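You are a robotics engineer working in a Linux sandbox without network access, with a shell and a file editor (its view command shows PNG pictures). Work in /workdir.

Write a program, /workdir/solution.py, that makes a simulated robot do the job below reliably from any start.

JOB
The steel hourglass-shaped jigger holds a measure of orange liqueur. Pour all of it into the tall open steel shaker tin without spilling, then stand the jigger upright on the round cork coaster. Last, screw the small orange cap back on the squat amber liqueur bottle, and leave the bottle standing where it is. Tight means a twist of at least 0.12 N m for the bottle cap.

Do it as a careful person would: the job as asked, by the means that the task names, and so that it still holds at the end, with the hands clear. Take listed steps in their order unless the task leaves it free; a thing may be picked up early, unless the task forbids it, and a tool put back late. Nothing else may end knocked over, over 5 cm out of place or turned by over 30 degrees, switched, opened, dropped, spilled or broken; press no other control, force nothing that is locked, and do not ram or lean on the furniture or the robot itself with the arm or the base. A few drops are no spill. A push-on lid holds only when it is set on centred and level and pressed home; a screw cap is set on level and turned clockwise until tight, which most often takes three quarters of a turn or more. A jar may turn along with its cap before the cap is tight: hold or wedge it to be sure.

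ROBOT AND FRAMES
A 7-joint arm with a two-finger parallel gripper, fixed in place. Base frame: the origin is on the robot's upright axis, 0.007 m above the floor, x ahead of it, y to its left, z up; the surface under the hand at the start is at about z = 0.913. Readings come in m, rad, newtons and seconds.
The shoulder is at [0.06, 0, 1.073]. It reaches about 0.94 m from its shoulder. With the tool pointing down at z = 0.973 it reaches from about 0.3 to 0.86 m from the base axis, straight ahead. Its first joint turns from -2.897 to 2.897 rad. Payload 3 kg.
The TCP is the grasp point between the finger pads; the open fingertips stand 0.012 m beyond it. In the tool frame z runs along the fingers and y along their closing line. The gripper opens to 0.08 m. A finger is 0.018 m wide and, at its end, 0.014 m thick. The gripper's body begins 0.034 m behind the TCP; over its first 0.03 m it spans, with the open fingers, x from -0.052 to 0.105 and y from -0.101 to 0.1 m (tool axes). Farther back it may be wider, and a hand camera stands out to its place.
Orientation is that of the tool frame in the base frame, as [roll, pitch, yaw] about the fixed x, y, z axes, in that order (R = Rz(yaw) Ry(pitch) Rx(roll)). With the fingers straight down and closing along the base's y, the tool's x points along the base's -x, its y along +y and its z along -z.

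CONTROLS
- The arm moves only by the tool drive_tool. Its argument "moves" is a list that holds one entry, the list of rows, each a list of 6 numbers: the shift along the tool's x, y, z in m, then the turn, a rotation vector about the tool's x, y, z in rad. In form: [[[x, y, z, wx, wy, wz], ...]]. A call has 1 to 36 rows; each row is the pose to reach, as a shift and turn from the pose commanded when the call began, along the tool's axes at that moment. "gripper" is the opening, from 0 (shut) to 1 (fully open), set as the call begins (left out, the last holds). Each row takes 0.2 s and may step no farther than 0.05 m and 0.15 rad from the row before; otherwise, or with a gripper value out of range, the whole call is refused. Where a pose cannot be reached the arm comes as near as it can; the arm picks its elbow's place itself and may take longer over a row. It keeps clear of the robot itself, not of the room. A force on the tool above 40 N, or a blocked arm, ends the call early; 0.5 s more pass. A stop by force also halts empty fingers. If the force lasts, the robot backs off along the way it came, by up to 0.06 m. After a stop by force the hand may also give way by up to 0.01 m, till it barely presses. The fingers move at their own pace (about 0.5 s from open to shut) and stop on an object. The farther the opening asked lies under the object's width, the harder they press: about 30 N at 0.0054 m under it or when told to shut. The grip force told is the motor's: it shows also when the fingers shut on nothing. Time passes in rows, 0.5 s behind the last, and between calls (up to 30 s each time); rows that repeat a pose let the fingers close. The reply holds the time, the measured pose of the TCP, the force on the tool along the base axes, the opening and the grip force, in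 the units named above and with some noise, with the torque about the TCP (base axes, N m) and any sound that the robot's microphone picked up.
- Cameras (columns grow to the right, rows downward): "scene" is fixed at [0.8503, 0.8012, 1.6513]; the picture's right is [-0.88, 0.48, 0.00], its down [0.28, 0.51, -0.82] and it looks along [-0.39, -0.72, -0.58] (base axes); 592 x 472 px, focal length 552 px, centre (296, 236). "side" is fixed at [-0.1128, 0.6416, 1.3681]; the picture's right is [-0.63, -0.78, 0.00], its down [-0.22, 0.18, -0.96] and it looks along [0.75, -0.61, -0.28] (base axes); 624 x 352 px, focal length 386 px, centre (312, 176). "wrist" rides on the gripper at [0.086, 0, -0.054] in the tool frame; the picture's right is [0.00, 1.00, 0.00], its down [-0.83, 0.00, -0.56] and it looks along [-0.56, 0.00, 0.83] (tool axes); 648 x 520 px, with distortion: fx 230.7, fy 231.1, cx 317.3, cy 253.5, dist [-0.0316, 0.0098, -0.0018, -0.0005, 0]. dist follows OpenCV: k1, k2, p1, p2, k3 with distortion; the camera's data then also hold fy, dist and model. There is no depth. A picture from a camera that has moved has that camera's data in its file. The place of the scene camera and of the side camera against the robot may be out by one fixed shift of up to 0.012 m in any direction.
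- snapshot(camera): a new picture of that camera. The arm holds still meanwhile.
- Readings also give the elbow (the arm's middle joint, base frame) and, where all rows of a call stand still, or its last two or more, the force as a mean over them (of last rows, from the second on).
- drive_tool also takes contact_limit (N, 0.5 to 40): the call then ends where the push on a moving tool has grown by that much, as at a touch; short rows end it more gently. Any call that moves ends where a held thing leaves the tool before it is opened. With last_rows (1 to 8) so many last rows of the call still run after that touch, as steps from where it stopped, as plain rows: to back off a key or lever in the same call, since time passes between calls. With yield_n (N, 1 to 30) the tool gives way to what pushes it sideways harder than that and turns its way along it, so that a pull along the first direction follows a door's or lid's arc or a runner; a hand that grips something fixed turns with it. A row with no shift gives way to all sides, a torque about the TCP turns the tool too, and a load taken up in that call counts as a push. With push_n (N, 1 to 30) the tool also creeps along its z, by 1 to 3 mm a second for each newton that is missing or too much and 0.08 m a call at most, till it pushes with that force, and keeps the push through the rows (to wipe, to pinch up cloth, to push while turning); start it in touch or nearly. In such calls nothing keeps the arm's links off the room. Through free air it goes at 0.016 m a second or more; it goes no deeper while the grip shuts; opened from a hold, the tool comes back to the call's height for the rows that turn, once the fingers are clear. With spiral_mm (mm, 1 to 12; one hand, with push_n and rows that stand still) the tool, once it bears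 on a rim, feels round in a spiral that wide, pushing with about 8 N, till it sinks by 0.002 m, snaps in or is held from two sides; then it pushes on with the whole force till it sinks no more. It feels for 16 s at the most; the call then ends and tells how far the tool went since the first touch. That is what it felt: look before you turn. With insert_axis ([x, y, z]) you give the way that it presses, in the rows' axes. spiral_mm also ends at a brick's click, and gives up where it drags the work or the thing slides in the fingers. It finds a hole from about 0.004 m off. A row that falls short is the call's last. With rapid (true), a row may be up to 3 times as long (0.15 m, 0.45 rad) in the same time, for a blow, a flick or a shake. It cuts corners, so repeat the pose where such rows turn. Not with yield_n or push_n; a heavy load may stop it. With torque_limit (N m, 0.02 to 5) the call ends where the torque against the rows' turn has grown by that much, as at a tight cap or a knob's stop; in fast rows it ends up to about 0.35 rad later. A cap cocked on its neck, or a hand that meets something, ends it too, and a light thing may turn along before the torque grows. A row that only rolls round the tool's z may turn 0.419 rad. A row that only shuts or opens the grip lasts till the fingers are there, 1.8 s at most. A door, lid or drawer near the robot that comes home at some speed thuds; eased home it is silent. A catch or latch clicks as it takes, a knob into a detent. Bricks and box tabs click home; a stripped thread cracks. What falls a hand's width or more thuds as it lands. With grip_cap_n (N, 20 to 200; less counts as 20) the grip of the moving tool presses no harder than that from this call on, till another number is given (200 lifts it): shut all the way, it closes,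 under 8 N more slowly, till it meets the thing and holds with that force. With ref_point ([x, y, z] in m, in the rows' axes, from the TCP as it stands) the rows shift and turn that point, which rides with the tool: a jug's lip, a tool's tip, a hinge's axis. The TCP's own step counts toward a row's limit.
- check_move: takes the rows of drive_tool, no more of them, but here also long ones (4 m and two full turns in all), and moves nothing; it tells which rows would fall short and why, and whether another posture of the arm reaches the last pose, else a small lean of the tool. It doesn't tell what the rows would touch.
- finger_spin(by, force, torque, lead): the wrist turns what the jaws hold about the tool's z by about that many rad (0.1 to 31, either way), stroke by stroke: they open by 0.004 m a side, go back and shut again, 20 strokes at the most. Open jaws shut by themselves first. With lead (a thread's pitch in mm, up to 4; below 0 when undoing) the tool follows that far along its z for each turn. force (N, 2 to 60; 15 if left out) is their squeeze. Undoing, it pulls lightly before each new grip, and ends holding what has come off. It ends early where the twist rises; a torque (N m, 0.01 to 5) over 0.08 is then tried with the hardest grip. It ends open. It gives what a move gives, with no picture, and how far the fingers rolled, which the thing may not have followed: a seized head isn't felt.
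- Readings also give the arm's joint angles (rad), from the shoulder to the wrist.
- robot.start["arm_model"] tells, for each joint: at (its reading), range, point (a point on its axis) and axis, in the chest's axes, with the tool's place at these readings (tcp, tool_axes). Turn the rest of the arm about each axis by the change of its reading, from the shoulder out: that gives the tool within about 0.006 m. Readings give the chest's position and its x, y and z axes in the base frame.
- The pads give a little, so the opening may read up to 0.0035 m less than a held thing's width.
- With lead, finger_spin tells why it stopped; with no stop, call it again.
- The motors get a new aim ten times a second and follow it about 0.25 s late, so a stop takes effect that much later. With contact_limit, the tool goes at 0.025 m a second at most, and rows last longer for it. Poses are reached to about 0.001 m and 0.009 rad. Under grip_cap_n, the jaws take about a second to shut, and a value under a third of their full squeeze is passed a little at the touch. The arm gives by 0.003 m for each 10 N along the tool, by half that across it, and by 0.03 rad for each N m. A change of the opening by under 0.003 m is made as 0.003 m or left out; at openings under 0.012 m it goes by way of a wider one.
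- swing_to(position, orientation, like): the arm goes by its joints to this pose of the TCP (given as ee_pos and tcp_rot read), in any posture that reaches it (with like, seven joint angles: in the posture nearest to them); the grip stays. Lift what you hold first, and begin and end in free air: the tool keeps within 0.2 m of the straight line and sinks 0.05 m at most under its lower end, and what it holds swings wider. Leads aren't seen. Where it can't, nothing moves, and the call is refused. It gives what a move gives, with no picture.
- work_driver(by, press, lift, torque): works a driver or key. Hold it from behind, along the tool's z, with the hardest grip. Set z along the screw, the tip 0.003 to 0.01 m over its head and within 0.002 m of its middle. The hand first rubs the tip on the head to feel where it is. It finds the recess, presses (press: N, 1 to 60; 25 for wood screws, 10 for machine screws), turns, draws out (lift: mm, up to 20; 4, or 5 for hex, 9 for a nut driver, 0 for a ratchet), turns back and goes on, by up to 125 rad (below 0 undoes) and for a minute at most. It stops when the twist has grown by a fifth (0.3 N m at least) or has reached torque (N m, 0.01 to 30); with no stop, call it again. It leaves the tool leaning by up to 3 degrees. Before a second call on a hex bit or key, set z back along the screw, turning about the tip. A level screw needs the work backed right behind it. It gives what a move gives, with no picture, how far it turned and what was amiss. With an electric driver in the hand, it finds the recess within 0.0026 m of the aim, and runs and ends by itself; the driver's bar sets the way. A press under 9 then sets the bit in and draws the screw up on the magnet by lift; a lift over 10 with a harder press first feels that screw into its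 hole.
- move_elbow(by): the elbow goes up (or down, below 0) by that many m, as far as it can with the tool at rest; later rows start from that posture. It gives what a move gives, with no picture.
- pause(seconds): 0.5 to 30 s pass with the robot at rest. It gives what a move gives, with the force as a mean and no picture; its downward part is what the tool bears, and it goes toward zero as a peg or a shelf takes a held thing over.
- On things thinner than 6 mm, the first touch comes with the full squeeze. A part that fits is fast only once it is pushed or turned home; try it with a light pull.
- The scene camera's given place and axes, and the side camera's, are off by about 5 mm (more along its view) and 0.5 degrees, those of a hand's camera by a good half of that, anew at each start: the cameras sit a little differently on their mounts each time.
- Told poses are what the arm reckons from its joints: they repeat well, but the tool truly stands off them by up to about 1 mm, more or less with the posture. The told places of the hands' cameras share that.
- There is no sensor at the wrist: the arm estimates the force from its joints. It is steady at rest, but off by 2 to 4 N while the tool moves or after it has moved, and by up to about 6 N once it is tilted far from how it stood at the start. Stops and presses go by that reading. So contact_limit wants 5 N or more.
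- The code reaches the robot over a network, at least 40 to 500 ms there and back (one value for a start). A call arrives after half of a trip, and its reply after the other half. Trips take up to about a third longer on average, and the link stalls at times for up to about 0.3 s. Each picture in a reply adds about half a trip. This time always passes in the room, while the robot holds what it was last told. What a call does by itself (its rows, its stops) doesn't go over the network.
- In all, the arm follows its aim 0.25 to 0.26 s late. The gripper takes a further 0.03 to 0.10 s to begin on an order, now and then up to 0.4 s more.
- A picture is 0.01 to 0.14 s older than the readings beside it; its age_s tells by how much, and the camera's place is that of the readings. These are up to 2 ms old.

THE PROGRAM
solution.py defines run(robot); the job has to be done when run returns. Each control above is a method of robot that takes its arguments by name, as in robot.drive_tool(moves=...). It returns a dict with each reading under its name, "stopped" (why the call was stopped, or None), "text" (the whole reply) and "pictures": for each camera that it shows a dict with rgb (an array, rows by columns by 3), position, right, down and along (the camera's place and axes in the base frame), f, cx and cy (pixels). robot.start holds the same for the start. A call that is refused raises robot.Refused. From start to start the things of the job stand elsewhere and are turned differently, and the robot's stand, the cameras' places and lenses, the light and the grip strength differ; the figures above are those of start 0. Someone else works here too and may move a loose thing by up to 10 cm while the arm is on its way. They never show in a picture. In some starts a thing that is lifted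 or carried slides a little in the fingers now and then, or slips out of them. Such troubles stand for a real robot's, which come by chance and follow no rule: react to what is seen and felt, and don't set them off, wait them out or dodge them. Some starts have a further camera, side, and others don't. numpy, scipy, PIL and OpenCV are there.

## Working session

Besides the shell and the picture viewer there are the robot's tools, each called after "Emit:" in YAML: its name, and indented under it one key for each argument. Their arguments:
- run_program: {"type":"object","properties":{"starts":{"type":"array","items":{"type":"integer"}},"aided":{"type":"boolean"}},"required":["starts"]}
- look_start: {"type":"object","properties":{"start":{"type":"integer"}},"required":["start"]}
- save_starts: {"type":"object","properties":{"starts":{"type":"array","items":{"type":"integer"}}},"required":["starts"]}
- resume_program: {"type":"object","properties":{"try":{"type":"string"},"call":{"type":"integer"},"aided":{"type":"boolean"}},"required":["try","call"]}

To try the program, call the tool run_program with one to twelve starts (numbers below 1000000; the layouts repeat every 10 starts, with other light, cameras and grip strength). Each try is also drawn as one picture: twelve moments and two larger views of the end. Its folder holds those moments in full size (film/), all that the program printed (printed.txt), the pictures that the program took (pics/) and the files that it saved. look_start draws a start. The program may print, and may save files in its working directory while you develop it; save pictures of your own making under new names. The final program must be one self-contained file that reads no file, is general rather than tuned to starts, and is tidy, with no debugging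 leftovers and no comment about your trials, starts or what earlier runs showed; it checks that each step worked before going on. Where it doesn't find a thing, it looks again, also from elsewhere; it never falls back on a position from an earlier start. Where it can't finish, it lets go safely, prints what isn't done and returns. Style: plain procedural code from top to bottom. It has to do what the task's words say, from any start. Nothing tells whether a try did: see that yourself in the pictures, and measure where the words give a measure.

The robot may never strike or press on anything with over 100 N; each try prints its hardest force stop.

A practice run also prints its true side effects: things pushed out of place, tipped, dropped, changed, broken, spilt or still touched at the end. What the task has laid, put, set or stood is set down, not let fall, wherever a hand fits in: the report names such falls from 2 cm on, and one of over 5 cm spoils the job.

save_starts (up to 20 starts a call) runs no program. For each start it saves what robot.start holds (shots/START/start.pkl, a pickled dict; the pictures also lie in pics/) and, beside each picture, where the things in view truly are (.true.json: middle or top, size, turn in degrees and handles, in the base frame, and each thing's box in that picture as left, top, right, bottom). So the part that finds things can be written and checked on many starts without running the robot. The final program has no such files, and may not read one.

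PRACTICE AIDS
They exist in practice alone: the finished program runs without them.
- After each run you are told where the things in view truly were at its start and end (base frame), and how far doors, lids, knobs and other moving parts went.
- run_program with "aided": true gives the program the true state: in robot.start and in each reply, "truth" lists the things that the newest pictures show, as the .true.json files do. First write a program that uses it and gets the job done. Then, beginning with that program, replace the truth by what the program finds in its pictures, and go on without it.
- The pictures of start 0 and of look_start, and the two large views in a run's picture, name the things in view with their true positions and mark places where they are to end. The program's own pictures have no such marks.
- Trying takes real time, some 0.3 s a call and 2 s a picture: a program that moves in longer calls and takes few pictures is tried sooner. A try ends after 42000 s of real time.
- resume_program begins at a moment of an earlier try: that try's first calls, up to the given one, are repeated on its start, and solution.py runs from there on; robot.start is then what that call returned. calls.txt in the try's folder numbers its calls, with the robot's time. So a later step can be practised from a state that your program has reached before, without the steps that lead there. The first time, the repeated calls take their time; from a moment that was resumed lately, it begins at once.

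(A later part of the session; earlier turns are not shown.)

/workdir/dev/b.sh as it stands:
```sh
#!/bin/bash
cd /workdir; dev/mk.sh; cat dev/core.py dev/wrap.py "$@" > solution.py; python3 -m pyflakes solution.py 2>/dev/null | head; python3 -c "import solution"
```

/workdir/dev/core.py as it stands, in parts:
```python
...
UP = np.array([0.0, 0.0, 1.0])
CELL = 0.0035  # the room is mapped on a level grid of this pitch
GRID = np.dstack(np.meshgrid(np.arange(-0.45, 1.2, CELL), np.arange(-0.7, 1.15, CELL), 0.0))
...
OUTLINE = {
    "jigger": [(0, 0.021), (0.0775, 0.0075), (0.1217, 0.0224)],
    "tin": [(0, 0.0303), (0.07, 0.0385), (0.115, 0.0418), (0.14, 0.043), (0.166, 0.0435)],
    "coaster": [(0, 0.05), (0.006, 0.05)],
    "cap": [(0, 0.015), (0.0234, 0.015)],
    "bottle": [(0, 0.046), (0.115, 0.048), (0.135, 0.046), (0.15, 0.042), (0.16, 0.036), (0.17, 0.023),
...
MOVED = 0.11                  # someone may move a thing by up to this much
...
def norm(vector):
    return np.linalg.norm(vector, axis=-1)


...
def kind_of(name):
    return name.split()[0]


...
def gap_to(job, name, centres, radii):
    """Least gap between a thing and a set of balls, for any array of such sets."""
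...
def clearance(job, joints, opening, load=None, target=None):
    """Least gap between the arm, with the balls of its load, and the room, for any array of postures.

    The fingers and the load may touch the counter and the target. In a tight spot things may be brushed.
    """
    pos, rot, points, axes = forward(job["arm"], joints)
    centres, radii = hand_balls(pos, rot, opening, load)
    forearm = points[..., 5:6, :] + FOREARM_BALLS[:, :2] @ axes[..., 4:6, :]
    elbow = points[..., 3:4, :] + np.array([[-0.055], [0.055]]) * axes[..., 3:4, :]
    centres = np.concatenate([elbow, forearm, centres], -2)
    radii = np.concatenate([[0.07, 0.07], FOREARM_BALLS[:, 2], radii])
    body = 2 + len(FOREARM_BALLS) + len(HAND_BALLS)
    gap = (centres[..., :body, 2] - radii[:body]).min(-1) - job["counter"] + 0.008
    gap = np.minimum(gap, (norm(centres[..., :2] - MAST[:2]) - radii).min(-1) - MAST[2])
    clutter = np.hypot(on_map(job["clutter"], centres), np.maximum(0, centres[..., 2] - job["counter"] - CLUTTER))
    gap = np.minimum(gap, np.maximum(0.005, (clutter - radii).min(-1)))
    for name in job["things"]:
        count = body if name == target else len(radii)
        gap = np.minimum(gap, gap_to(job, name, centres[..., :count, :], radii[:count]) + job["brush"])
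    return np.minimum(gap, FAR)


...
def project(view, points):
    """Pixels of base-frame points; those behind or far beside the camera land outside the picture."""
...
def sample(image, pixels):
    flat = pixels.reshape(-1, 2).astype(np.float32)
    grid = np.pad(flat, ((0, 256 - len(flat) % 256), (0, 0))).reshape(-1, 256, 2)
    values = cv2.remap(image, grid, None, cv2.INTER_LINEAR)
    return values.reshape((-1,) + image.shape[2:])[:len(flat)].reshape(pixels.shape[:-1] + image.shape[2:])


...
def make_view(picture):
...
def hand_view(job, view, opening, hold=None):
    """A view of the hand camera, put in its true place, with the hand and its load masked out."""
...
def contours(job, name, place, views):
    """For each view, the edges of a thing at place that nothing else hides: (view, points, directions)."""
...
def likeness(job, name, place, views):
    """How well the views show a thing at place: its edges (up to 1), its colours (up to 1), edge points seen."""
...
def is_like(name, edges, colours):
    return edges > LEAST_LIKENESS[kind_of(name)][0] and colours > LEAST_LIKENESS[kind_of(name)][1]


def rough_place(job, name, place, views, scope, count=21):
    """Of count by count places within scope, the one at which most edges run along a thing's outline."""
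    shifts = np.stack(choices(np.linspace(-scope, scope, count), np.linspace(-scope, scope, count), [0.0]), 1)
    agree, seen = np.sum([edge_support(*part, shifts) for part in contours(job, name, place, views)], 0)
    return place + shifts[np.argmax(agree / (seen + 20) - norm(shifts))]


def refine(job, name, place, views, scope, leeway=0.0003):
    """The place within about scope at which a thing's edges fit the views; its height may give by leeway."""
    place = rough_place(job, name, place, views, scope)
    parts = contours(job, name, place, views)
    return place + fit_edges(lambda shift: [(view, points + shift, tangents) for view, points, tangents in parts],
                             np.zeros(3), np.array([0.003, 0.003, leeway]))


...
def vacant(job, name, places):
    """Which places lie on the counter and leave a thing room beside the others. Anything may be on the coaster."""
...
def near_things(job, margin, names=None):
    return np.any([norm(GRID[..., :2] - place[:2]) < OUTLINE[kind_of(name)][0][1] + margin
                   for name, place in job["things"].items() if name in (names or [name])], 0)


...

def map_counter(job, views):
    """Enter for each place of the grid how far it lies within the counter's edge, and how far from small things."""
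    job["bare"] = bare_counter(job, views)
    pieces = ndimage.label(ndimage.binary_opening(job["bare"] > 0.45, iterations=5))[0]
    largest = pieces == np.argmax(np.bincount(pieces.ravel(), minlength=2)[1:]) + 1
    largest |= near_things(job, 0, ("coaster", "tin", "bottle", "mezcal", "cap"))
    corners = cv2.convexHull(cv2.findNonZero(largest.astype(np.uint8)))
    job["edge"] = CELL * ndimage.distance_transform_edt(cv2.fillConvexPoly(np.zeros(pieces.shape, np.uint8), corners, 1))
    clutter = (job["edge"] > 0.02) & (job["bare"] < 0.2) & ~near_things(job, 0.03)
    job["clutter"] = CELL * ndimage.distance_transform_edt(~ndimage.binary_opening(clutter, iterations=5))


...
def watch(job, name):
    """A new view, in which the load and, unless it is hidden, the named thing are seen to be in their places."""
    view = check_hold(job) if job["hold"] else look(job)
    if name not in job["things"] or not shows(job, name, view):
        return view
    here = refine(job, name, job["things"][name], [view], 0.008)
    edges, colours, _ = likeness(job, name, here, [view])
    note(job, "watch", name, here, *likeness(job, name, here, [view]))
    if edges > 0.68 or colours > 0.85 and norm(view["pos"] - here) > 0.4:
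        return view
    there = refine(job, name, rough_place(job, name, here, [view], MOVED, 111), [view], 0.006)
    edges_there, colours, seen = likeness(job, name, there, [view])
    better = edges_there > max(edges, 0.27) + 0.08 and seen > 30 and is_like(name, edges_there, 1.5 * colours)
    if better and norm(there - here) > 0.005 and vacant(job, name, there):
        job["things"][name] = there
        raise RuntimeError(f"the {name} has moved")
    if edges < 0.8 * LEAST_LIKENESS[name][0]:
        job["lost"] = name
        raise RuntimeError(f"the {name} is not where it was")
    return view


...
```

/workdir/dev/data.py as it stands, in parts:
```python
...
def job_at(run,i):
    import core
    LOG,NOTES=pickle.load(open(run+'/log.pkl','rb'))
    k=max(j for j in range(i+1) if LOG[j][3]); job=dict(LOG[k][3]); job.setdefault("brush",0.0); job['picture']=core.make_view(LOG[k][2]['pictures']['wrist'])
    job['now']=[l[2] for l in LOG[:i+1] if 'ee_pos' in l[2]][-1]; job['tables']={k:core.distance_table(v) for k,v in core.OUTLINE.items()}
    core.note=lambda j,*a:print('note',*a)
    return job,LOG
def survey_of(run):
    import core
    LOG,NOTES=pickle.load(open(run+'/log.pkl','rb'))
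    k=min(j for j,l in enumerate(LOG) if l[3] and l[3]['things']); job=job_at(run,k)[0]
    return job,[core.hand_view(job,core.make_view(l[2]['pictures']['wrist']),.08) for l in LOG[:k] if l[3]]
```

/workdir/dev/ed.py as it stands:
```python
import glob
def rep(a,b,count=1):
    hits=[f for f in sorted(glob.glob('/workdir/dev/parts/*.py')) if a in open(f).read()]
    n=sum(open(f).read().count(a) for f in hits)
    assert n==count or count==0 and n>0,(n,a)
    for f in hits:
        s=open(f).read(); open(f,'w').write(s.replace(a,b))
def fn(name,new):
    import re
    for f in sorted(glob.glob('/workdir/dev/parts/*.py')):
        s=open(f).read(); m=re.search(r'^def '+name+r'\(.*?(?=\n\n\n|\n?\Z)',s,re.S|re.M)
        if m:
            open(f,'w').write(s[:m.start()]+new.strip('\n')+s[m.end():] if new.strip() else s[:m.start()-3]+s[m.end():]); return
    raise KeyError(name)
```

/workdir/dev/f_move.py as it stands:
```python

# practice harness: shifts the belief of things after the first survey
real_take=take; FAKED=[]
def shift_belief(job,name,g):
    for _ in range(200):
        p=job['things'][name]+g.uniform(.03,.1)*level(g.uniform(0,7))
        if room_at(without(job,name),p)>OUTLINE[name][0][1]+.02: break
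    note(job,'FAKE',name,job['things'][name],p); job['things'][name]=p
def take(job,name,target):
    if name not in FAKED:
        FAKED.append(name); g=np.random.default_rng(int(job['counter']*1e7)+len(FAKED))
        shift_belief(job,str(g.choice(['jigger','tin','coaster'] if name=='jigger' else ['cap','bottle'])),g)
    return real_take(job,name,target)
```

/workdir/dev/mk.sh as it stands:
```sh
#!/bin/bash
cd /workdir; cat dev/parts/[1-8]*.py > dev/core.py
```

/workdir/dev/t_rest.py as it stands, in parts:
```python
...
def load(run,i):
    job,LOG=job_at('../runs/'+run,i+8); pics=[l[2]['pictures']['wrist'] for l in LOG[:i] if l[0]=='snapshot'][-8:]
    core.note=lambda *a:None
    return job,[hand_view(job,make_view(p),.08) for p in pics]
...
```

View /workdir/runs/032_start77/film.png

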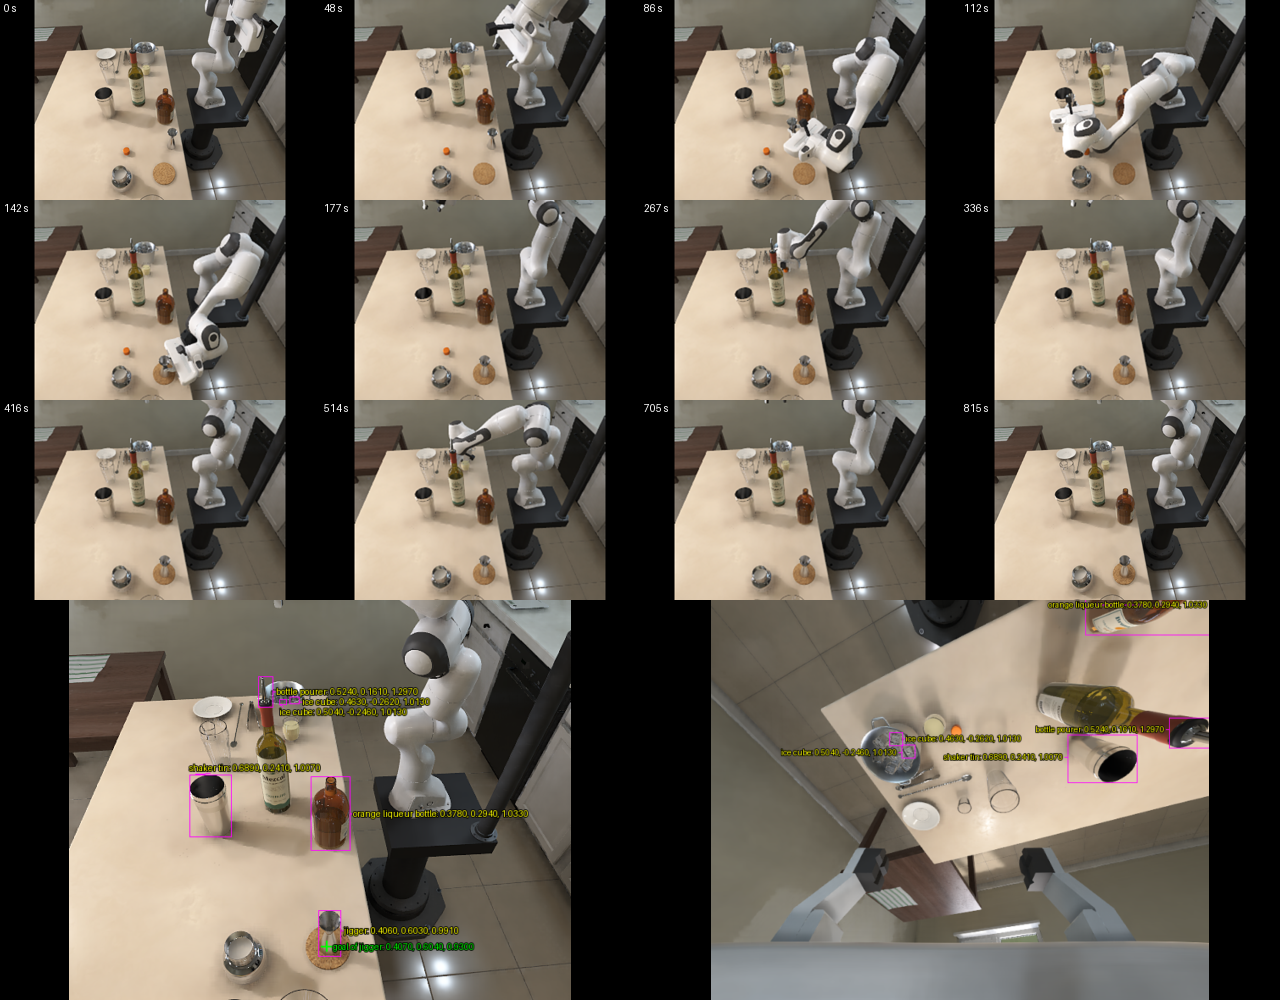

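```bash
cd /workdir/dev && cat data.py | head -40; cat > t_a.py <<'EOF'
from data import *
from core import *
import core
core.note=lambda *a:None
LOG,NOTES=pickle.load(open('../runs/032_start77/log.pkl','rb'))
job=job_at('../runs/032_start77',133)[0]
pic=make_view(LOG[133][2]['pictures']['wrist']); view=hand_view(job,pic,job['now']['opening'],job['hold'])
here=job['things']['bottle']; r=rough_place(job,'bottle',here,[view],MOVED,111); there=refine(job,'bottle',r,[view],.006)
print(here,r,there,likeness(job,'bottle',there,[view]),vacant(job,'bottle',there))
t=refine(job,'bottle',np.array([.378,.294,here[2]]),[view],.004); print(t,likeness(job,'bottle',t,[view]))
im=(view['rgb']*255*(0.6+0.4*view['open'][...,None])).astype(np.uint8).copy()
for p,c in ((here,(255,0,0)),(there,(0,0,255)),(t,(0,255,0))):
    for q in project(view,contours(job,'bottle',p,[view])[0][1]): cv2.circle(im,(int(q[0]),int(q[1])),1,c,-1)
m=np.dstack([job['bare'],job['clutter']==0,job['edge']>0])*255
m=cv2.resize(m.astype(np.uint8),None,fx=520/m.shape[0],fy=520/m.shape[0])
cv2.imwrite('z.png',np.hstack([im,m[:520]])[...,::-1])
EOF
python3 t_a.py
```

```text
import sys; sys.path.insert(0,'/workdir/dev')
import pickle, glob, json, time, numpy as np
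np.set_printoptions(precision=3,suppress=True,linewidth=170)
NAMES={'jigger':'jigger','shaker tin':'tin','coaster':'coaster','orange liqueur bottle':'bottle','mezcal bottle':'mezcal','bottle pourer':'mezcal','bottle cap':'cap','shaker strainer top':'strainer','shaker cap':'strainer','pint glass':'pint'}
def rz(d): a=np.radians(d); return np.array([[np.cos(a),-np.sin(a)],[np.sin(a),np.cos(a)]])
REL={'cap':rz(133)@[.642-.836,.32-.049],'strainer':rz(133)@[.551-.836,.424-.049],'martini':rz(133)@[.345-.836,.453-.049],'martini 2':rz(135)@[.46-.865,.54-.039],'pint':rz(178)@[.634-.442,.119-.314]}
def truth_of(log):
    T={}; zt=None
    for l in log:
        for t in l.get('truth',[]):
            if t['name']=='shaker tin': zt=t['foot_top_z'][0]
            if t['name'] in NAMES and NAMES[t['name']] not in T:
                T[NAMES[t['name']]]=np.array(t.get('centre',t.get('top'))[:2])
                if NAMES[t['name']]=='mezcal': my=t['yaw']
    if 'mezcal' in T:
        for k,v in REL.items(): T.setdefault(k,T['mezcal']+rz(my)@v)
    return {k:np.r_[v,zt] for k,v in T.items()},zt
def layouts():
    L={}
    for f in sorted(glob.glob('/workdir/runs/007_*/e3.pkl')):
        L[int(f.split('start')[1][:-7])]=truth_of(pickle.load(open(f,'rb')))
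    T,zt=L[7]; L[17]=({k:np.r_[rz(45)@(v[:2]-T['jigger'][:2])+[.139,.45],zt] for k,v in T.items()},zt)
    return L
def offline_job(T,zt):
    import core
    s=pickle.load(open('/workdir/shots/3/start.pkl','rb'))
    return dict(now=s,arm=core.read_arm(s),things=dict(T),counter=zt,tables={k:core.distance_table(v) for k,v in core.OUTLINE.items()})
def job_at(run,i):
    import core
    LOG,NOTES=pickle.load(open(run+'/log.pkl','rb'))
    k=max(j for j in range(i+1) if LOG[j][3]); job=dict(LOG[k][3]); job.setdefault("brush",0.0); job['picture']=core.make_view(LOG[k][2]['pictures']['wrist'])
    job['now']=[l[2] for l in LOG[:i+1] if 'ee_pos' in l[2]][-1]; job['tables']={k:core.distance_table(v) for k,v in core.OUTLINE.items()}
    core.note=lambda j,*a:print('note',*a)
    return job,LOG
def survey_of(run):
    import core
    LOG,NOTES=pickle.load(open(run+'/log.pkl','rb'))
    k=min(j for j,l in enumerate(LOG) if l[3] and l[3]['things']); job=job_at(run,k)[0]
    return job,[core.hand_view(job,core.make_view(l[2]['pictures']['wrist']),.08) for l in LOG[:k] if l[3]]
[0.424 0.314 0.924] [0.376 0.298 0.924] [0.373 0.297 0.924] (np.float64(0.49179664265150225), np.float64(0.5), np.float64(27.0)) True
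[0.373 0.297 0.924] (np.float64(0.4899969900028451), np.float64(0.5), np.float64(27.0))
```

View /workdir/dev/z.png

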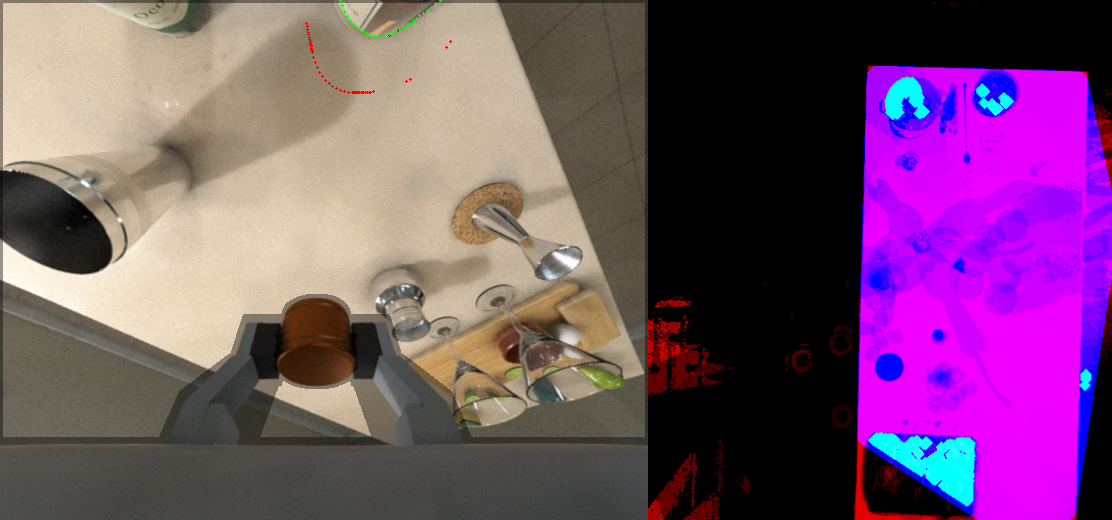

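```bash
cd /workdir/dev && export OMP_NUM_THREADS=1 OPENBLAS_NUM_THREADS=1; cat > t_b.py <<'EOF'
from data import *
from core import *
import core
ims=[]
for run in ['032_start77','029_start82','029_start83','029_start85','029_start91','029_start88','024_start70','024_start79']:
    job,views=survey_of('../runs/'+run); core.note=lambda *a:None
    marked,seen=0,0
    for v in views:
        px=project(v,GRID+job['counter']*UP); mask=sample(v['open'],px)>.99
        e=sample(cv2.dilate(norm(v['field']).astype(np.float32),np.ones((3,3))),px)>.5
        e=ndimage.binary_dilation(e&mask,iterations=3)
        marked,seen=marked+(e&mask),seen+mask
    share=(marked+.01)/(seen+.01)
    m=(np.dstack([share,share>.8,job['edge']>0.02])*[255,255,120]).astype(np.uint8)
    for n,p in job['things'].items():
        c=((p[:2]-GRID[0,0,:2])/CELL).astype(int); cv2.circle(m,tuple(map(int,c)),int(OUTLINE[kind_of(n)][0][1]/CELL),(0,255,255),1)
    ims.append(m[:,80:])
cv2.imwrite('z.png',np.vstack([np.hstack(ims[:4]),np.hstack(ims[4:])])[...,::-1])
EOF
python3 t_b.py
```

```text
(no output)
```

View /workdir/dev/z.png

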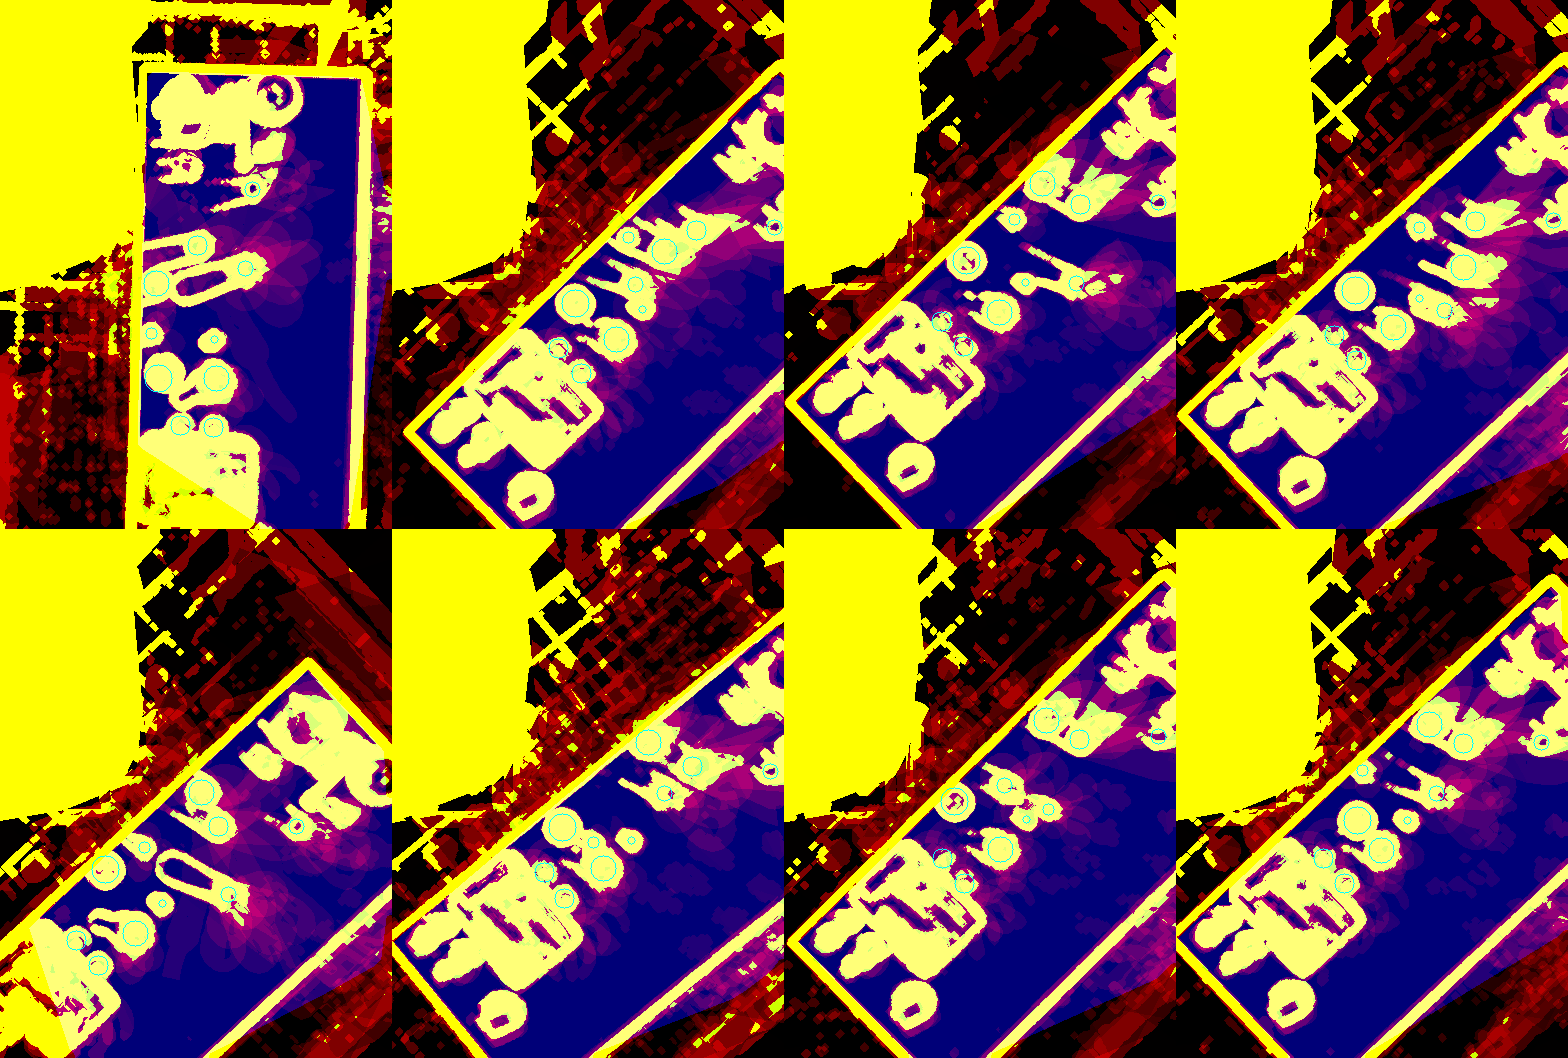

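```bash
cd /workdir/dev && export OMP_NUM_THREADS=1 OPENBLAS_NUM_THREADS=1; cat > p.py <<'EOF'
from ed import *
rep('''def map_counter(job, views):''','''def etched(job, views):
    """The places of the grid that have an edge near them in nearly every view. Things of glass show only so."""
    marked, seen = 0, 0
    for view in views:
        pixels = project(view, GRID + job["counter"] * UP)
        mask, edges = sample(view["open"], pixels) > 0.99, sample(cv2.dilate(norm(view["field"]), None), pixels) > 0.5
        marked, seen = marked + mask * ndimage.binary_dilation(edges & mask, iterations=3), seen + mask
    return marked > 0.8 * seen


def map_counter(job, views):''')
rep('''    clutter = (job["edge"] > 0.02) & (job["bare"] < 0.2) & ~near_things(job, 0.03)
    job["clutter"] = CELL * ndimage.distance_transform_edt(~ndimage.binary_opening(clutter, iterations=5))
''','''    shadows = near_things(job, 0.15, ("coaster", "tin", "bottle", "mezcal", "cap", "jigger", "strainer"))
    clutter = (job["bare"] < 0.2) & ~near_things(job, 0.03) | etched(job, views) & ~shadows
    clutter = ndimage.binary_opening(clutter & (job["edge"] > 0.02), iterations=5)
    job["clutter"] = CELL * ndimage.distance_transform_edt(~clutter)
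''')
rep('''and seen > 30 and is_like(name, edges_there''','''and seen > 20 and is_like(name, edges_there''')
EOF
python3 p.py; ./b.sh dev/f_move.py
cat > t_b.py <<'EOF'
from data import *
from core import *
import core
ims=[]
for run in sorted(glob.glob('../runs/024_*')+glob.glob('../runs/029_*')):
    job,views=survey_of(run); core.note=lambda *a:None
    map_counter(job,views)
    m=(np.dstack([job['clutter']==0,job['bare'],job['edge']>0])*[255,90,120]).astype(np.uint8)
    for n,p in job['things'].items():
        c=((p[:2]-GRID[0,0,:2])/CELL).astype(int); cv2.circle(m,tuple(map(int,c)),int(OUTLINE[kind_of(n)][0][1]/CELL),(255,255,255),2)
    ims.append(cv2.resize(m[:,80:],None,fx=.52,fy=.52,interpolation=cv2.INTER_AREA))
cv2.imwrite('z.png',np.vstack([np.hstack(ims[i:i+8]) for i in (0,8,16)])[...,::-1])
EOF
python3 t_b.py
```

```text
(no output)
```

View /workdir/dev/z.png

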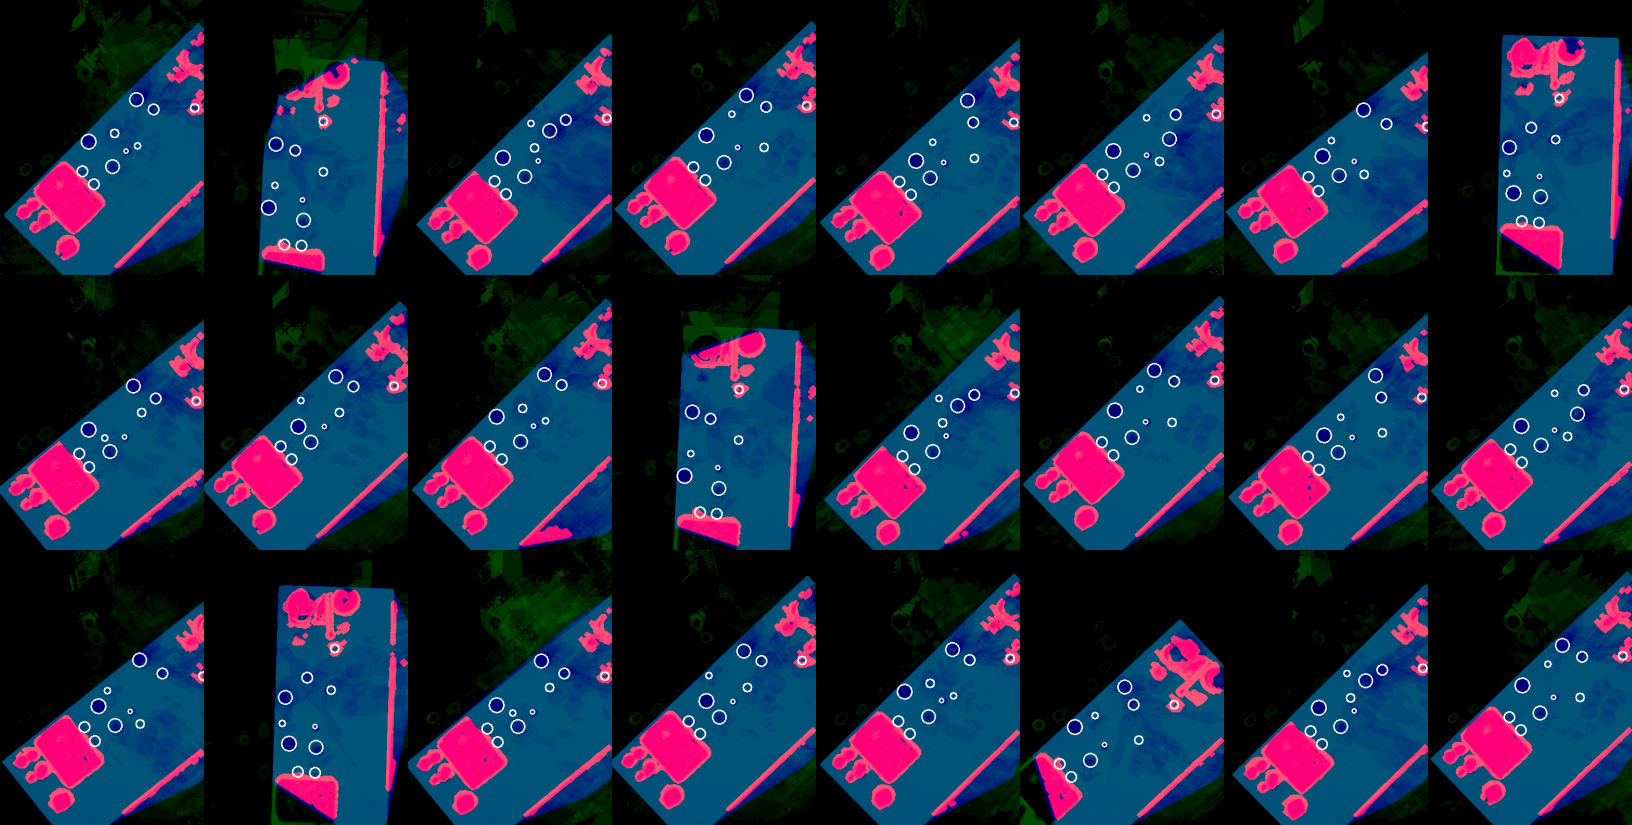

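```bash
cd /workdir/dev && export OMP_NUM_THREADS=1 OPENBLAS_NUM_THREADS=1; cat > p.py <<'EOF'
from ed import *
rep('''    clutter = (job["bare"] < 0.2) & ~near_things(job, 0.03) | etched(job, views) & ~shadows
    clutter = ndimage.binary_opening(clutter & (job["edge"] > 0.02), iterations=5)
    job["clutter"] = CELL * ndimage.distance_transform_edt(~clutter)
''','''    solid = ndimage.binary_opening((job["bare"] < 0.2) & (job["edge"] > 0.02) & ~near_things(job, 0.03), iterations=5)
    clear = ndimage.binary_opening(etched(job, views) & (job["edge"] > 0.03) & ~shadows, iterations=2)
    job["clutter"] = CELL * ndimage.distance_transform_edt(~(solid | clear))
''')
EOF
python3 p.py; ./b.sh dev/f_move.py; python3 t_b.py
```

```text
(no output)
```

View /workdir/dev/z.png

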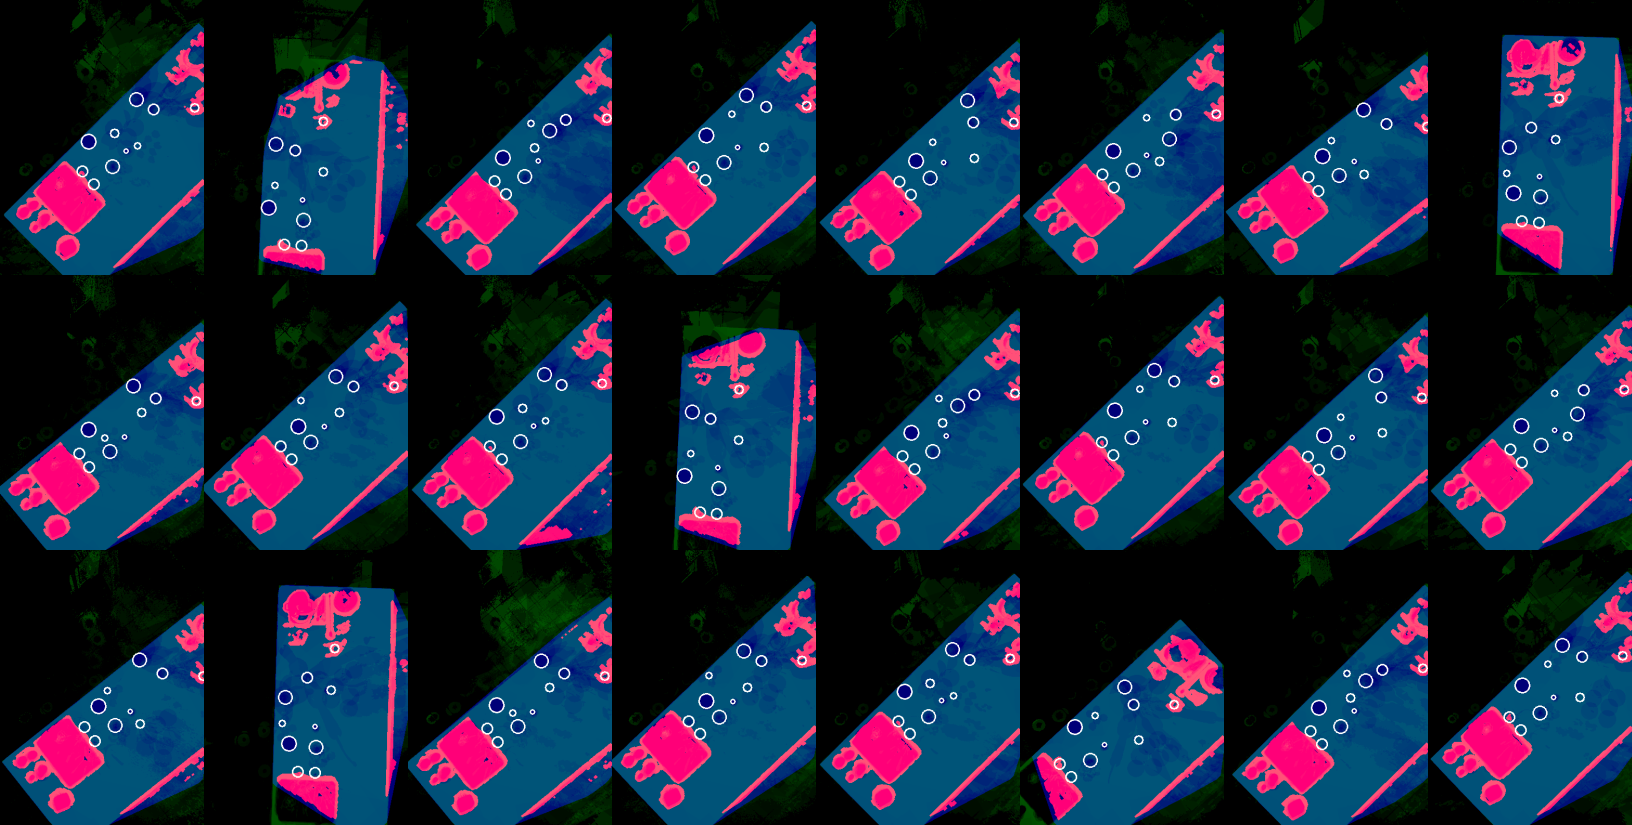

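```bash
cd /workdir/dev && cat > p.py <<'EOF'
from ed import *
rep('''        gap = np.minimum(gap, gap_to(job, name, centres[..., :count, :], radii[:count]) + job["brush"])
''','''        trust = 0.25 if name == job["lost"] else 1
        gap = np.minimum(gap, trust * gap_to(job, name, centres[..., :count, :], radii[:count]) + job["brush"])
''')
rep('''    The fingers and the load may touch the counter and the target. In a tight spot things may be brushed.
''','''    The fingers and the load may touch the counter and the target. In a tight spot things may be brushed.
    A thing that was missed in its place gets a wide berth.
''')
EOF
python3 p.py; ./b.sh dev/f_move.py
```

```text
(no output)
```

Emit:
run_program:
  starts: [77,87,67,81,82,85,86,89,83,91]
  aided: true

```text
start 77: the program ran to its end; ended at 812 s after 519 calls; force stops 0; side effects: none; picture: runs/033_start77/film.png
truly, at the start (base frame, m): jigger middle [0.36, 0.468, 0.985], turned 94.0 degrees; shaker tin middle [0.689, 0.241, 1.007], turned 43.0 degrees; coaster top [0.407, 0.604, 0.93], turned -94.0 degrees; orange liqueur bottle middle [0.378, 0.294, 1.033], turned 65.0 degrees
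truly, at the end (base frame, m): jigger middle [0.409, 0.603, 0.991], turned 120.0 degrees; shaker tin middle [0.689, 0.241, 1.007], turned 43.0 degrees; coaster top [0.407, 0.604, 0.93], turned -94.0 degrees; orange liqueur bottle middle [0.381, 0.293, 1.033], turned 64.0 degrees; bottle pourer middle [0.524, 0.161, 1.297], turned -178.0 degrees; bottle cap middle [0.381, 0.293, 1.134], turned 46.0 degrees; mezcal bottle middle [0.524, 0.161, 1.099], turned -178.0 degrees
Trouble: the jigger has moved.
Trouble: the cap has moved.
Done.

start 87: the program ran to its end; ended at 831 s after 549 calls; force stops 0; side effects: none; picture: runs/033_start87/film.png
truly, at the start (base frame, m): jigger middle [0.359, 0.468, 0.985], turned 94.0 degrees; shaker tin middle [0.689, 0.241, 1.007], turned 43.0 degrees; coaster top [0.407, 0.604, 0.93], turned -94.0 degrees; orange liqueur bottle middle [0.378, 0.294, 1.033], turned 65.0 degrees
truly, at the end (base frame, m): jigger middle [0.402, 0.603, 0.991], turned 126.0 degrees; shaker tin middle [0.689, 0.241, 1.007], turned 43.0 degrees; coaster top [0.407, 0.604, 0.93], turned -94.0 degrees; orange liqueur bottle middle [0.378, 0.294, 1.033], turned 66.0 degrees; bottle pourer middle [0.524, 0.161, 1.297], turned -178.0 degrees; bottle cap middle [0.378, 0.294, 1.134], turned 32.0 degrees; mezcal bottle middle [0.524, 0.161, 1.099], turned -178.0 degrees
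Trouble: the jigger has moved.
Trouble: the cap has moved.
Done.

start 67: the program ran to its end; ended at 775 s after 534 calls; force stops 0; side effects: none; picture: runs/033_start67/film.png
truly, at the start (base frame, m): jigger middle [0.359, 0.468, 0.986], turned 94.0 degrees; shaker tin middle [0.689, 0.241, 1.008], turned 43.0 degrees; coaster top [0.407, 0.604, 0.931], turned -94.0 degrees; orange liqueur bottle middle [0.378, 0.294, 1.034], turned 65.0 degrees
truly, at the end (base frame, m): jigger middle [0.404, 0.603, 0.992], turned 152.0 degrees; shaker tin middle [0.689, 0.241, 1.008], turned 43.0 degrees; coaster top [0.407, 0.604, 0.931], turned -94.0 degrees; orange liqueur bottle middle [0.379, 0.294, 1.034], turned 59.0 degrees; bottle pourer middle [0.524, 0.161, 1.298], turned -178.0 degrees; bottle cap middle [0.379, 0.294, 1.135], turned 37.0 degrees; mezcal bottle middle [0.524, 0.161, 1.1], turned -178.0 degrees
Trouble: the jigger has moved.
Trouble: the bottle has moved.
Done.

start 81: the program ran to its end; ended at 893 s after 544 calls; force stops 0; side effects: none; picture: runs/033_start81/film.png
truly, at the start (base frame, m): jigger middle [0.36, 0.5, 0.978], turned -10.0 degrees; shaker tin middle [0.684, 0.408, 1.0], turned -160.0 degrees; coaster top [0.319, 0.653, 0.923], turned 139.0 degrees; orange liqueur bottle middle [0.367, 0.222, 1.026], turned -162.0 degrees; bottle pourer middle [0.494, 0.266, 1.29], turned -178.0 degrees; mezcal bottle middle [0.494, 0.266, 1.092], turned -178.0 degrees
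truly, at the end (base frame, m): jigger middle [0.32, 0.654, 0.984], turned 49.0 degrees; shaker tin middle [0.684, 0.408, 1.0], turned -160.0 degrees; coaster top [0.319, 0.653, 0.923], turned 139.0 degrees; orange liqueur bottle middle [0.366, 0.225, 1.026], turned -161.0 degrees; bottle pourer middle [0.494, 0.266, 1.29], turned -178.0 degrees; bottle cap middle [0.366, 0.225, 1.127], turned 7.0 degrees; mezcal bottle middle [0.494, 0.266, 1.092], turned -178.0 degrees
Trouble: the jigger is not where it was.
Trouble: the bottle has moved.
Done.

start 82: the program ran to its end; ended at 818 s after 509 calls; force stops 0; side effects: none; picture: runs/033_start82/film.png
truly, at the start (base frame, m): jigger middle [0.656, 0.132, 0.981], turned 29.0 degrees; shaker tin middle [0.683, 0.297, 1.003], turned -41.0 degrees; coaster top [0.472, 0.363, 0.926], turned -136.0 degrees; orange liqueur bottle middle [0.784, 0.18, 1.029], turned -81.0 degrees
truly, at the end (base frame, m): jigger middle [0.471, 0.365, 0.987], turned 38.0 degrees; shaker tin middle [0.683, 0.297, 1.003], turned -41.0 degrees; coaster top [0.472, 0.363, 0.926], turned -136.0 degrees; orange liqueur bottle middle [0.784, 0.185, 1.029], turned -79.0 degrees; bottle cap middle [0.784, 0.185, 1.129], turned 77.0 degrees; bottle pourer middle [0.895, 0.108, 1.293], turned -135.0 degrees
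Trouble: the coaster is not where it was.
Trouble: the coaster has to be looked for with an empty hand.
Trouble: the bottle has moved.
Done.

start 85: the program ran to its end; ended at 814 s after 479 calls; force stops 0; side effects: none; picture: runs/033_start85/film.png
truly, at the start (base frame, m): jigger middle [0.682, 0.095, 0.982], turned 61.0 degrees; shaker tin middle [0.769, 0.387, 1.004], turned -26.0 degrees; coaster top [0.458, 0.318, 0.927], turned -27.0 degrees; orange liqueur bottle middle [0.836, 0.238, 1.03], turned -68.0 degrees; martini glass middle [0.385, 0.476, 1.004], turned 117.0 degrees; coaster middle [0.458, 0.318, 0.924], turned -27.0 degrees
truly, at the end (base frame, m): jigger middle [0.454, 0.317, 0.988], turned 74.0 degrees; shaker tin middle [0.769, 0.387, 1.004], turned -26.0 degrees; coaster top [0.458, 0.318, 0.927], turned -27.0 degrees; orange liqueur bottle middle [0.833, 0.237, 1.03], turned -66.0 degrees; bottle pourer middle [0.878, 0.074, 1.294], turned -133.0 degrees; bottle cap middle [0.833, 0.237, 1.13], turned 6.0 degrees
Trouble: the coaster has moved.
Trouble: the bottle has moved.
Done.

start 86: the program ran to its end; ended at 881 s after 527 calls; force stops 0; side effects: none; picture: runs/033_start86/film.png
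truly, at the start (base frame, m): jigger middle [0.553, 0.247, 0.985], turned -129.0 degrees; shaker tin middle [0.773, 0.473, 1.007], turned -1.0 degrees; coaster top [0.494, 0.353, 0.93], turned 32.0 degrees; orange liqueur bottle middle [0.768, 0.042, 1.033], turned 143.0 degrees; martini glass middle [0.399, 0.492, 1.007], turned 122.0 degrees; martini glass middle [0.467, 0.586, 1.007], turned -58.0 degrees; egg middle [0.243, 0.546, 0.96], turned -16.0 degrees; terracotta dish middle [0.316, 0.575, 0.96], turned 142.0 degrees; garnish board middle [0.201, 0.513, 0.948], turned 144.0 degrees; shaker cap middle [0.606, 0.482, 1.01], turned 142.0 degrees; coaster middle [0.494, 0.353, 0.927], turned 32.0 degrees
truly, at the end (base frame, m): jigger middle [0.495, 0.354, 0.991], turned -129.0 degrees; shaker tin middle [0.773, 0.473, 1.007], turned -1.0 degrees; coaster top [0.494, 0.353, 0.93], turned 32.0 degrees; orange liqueur bottle middle [0.768, 0.042, 1.033], turned 142.0 degrees; bottle cap middle [0.768, 0.042, 1.134], turned 45.0 degrees; bottle pourer middle [0.924, 0.134, 1.297], turned -128.0 degrees
Trouble: the jigger has moved.
Trouble: the cap is not where it was.
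Done.

start 89: the program ran to its end; ended at 792 s after 478 calls; force stops 0; side effects: none; picture: runs/033_start89/film.png
truly, at the start (base frame, m): jigger middle [0.484, 0.145, 0.987], turned -32.0 degrees; shaker tin middle [0.74, 0.225, 1.009], turned -35.0 degrees; coaster top [0.466, 0.319, 0.932], turned 123.0 degrees; orange liqueur bottle middle [0.715, -0.017, 1.035], turned 68.0 degrees; bottle pourer middle [0.836, 0.049, 1.298], turned -133.0 degrees
truly, at the end (base frame, m): jigger middle [0.463, 0.318, 0.993], turned 13.0 degrees; shaker tin middle [0.74, 0.225, 1.009], turned -35.0 degrees; coaster top [0.466, 0.319, 0.932], turned 123.0 degrees; orange liqueur bottle middle [0.716, -0.018, 1.035], turned 70.0 degrees; bottle cap middle [0.716, -0.018, 1.135], turned 75.0 degrees; bottle pourer middle [0.836, 0.049, 1.298], turned -133.0 degrees
Trouble: the jigger has moved.
Trouble: the bottle has moved.
Done.

start 83: the program ran to its end; ended at 902 s after 529 calls; force stops 0; side effects: none; picture: runs/033_start83/film.png
truly, at the start (base frame, m): jigger middle [0.636, 0.067, 0.99], turned -145.0 degrees; shaker tin middle [0.853, 0.293, 1.012], turned -165.0 degrees; coaster top [0.468, 0.213, 0.935], turned -84.0 degrees; orange liqueur bottle middle [0.735, -0.056, 1.038], turned 113.0 degrees; martini glass middle [0.379, 0.425, 1.012], turned 116.0 degrees
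truly, at the end (base frame, m): jigger middle [0.468, 0.213, 0.996], turned 89.0 degrees; shaker tin middle [0.853, 0.293, 1.012], turned -165.0 degrees; coaster top [0.468, 0.213, 0.935], turned -84.0 degrees; orange liqueur bottle middle [0.735, -0.058, 1.038], turned 114.0 degrees; bottle cap middle [0.735, -0.058, 1.139], turned 50.0 degrees; bottle pourer middle [0.868, 0.019, 1.302], turned -134.0 degrees
Trouble: the coaster is not where it was.
Trouble: the coaster has to be looked for with an empty hand.
Trouble: the bottle has moved.
Done.

start 91: the program ran to its end; ended at 769 s after 476 calls; force stops 0; side effects: none; picture: runs/033_start91/film.png
truly, at the start (base frame, m): jigger middle [0.333, 0.413, 0.971], turned 35.0 degrees; shaker tin middle [0.628, 0.577, 0.993], turned -115.0 degrees; coaster top [0.197, 0.492, 0.916], turned -176.0 degrees; orange liqueur bottle middle [0.535, 0.222, 1.019], turned -117.0 degrees; bottle pourer middle [0.594, 0.342, 1.283], turned -133.0 degrees
truly, at the end (base frame, m): jigger middle [0.197, 0.489, 0.977], turned 70.0 degrees; shaker tin middle [0.628, 0.577, 0.993], turned -115.0 degrees; coaster top [0.197, 0.492, 0.916], turned -176.0 degrees; orange liqueur bottle middle [0.539, 0.218, 1.019], turned -116.0 degrees; bottle pourer middle [0.594, 0.342, 1.283], turned -133.0 degrees; bottle cap middle [0.539, 0.218, 1.12], turned -10.0 degrees; mezcal bottle middle [0.594, 0.342, 1.085], turned -133.0 degrees
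Trouble: the coaster has moved.
Trouble: the cap has moved.
Done.
```

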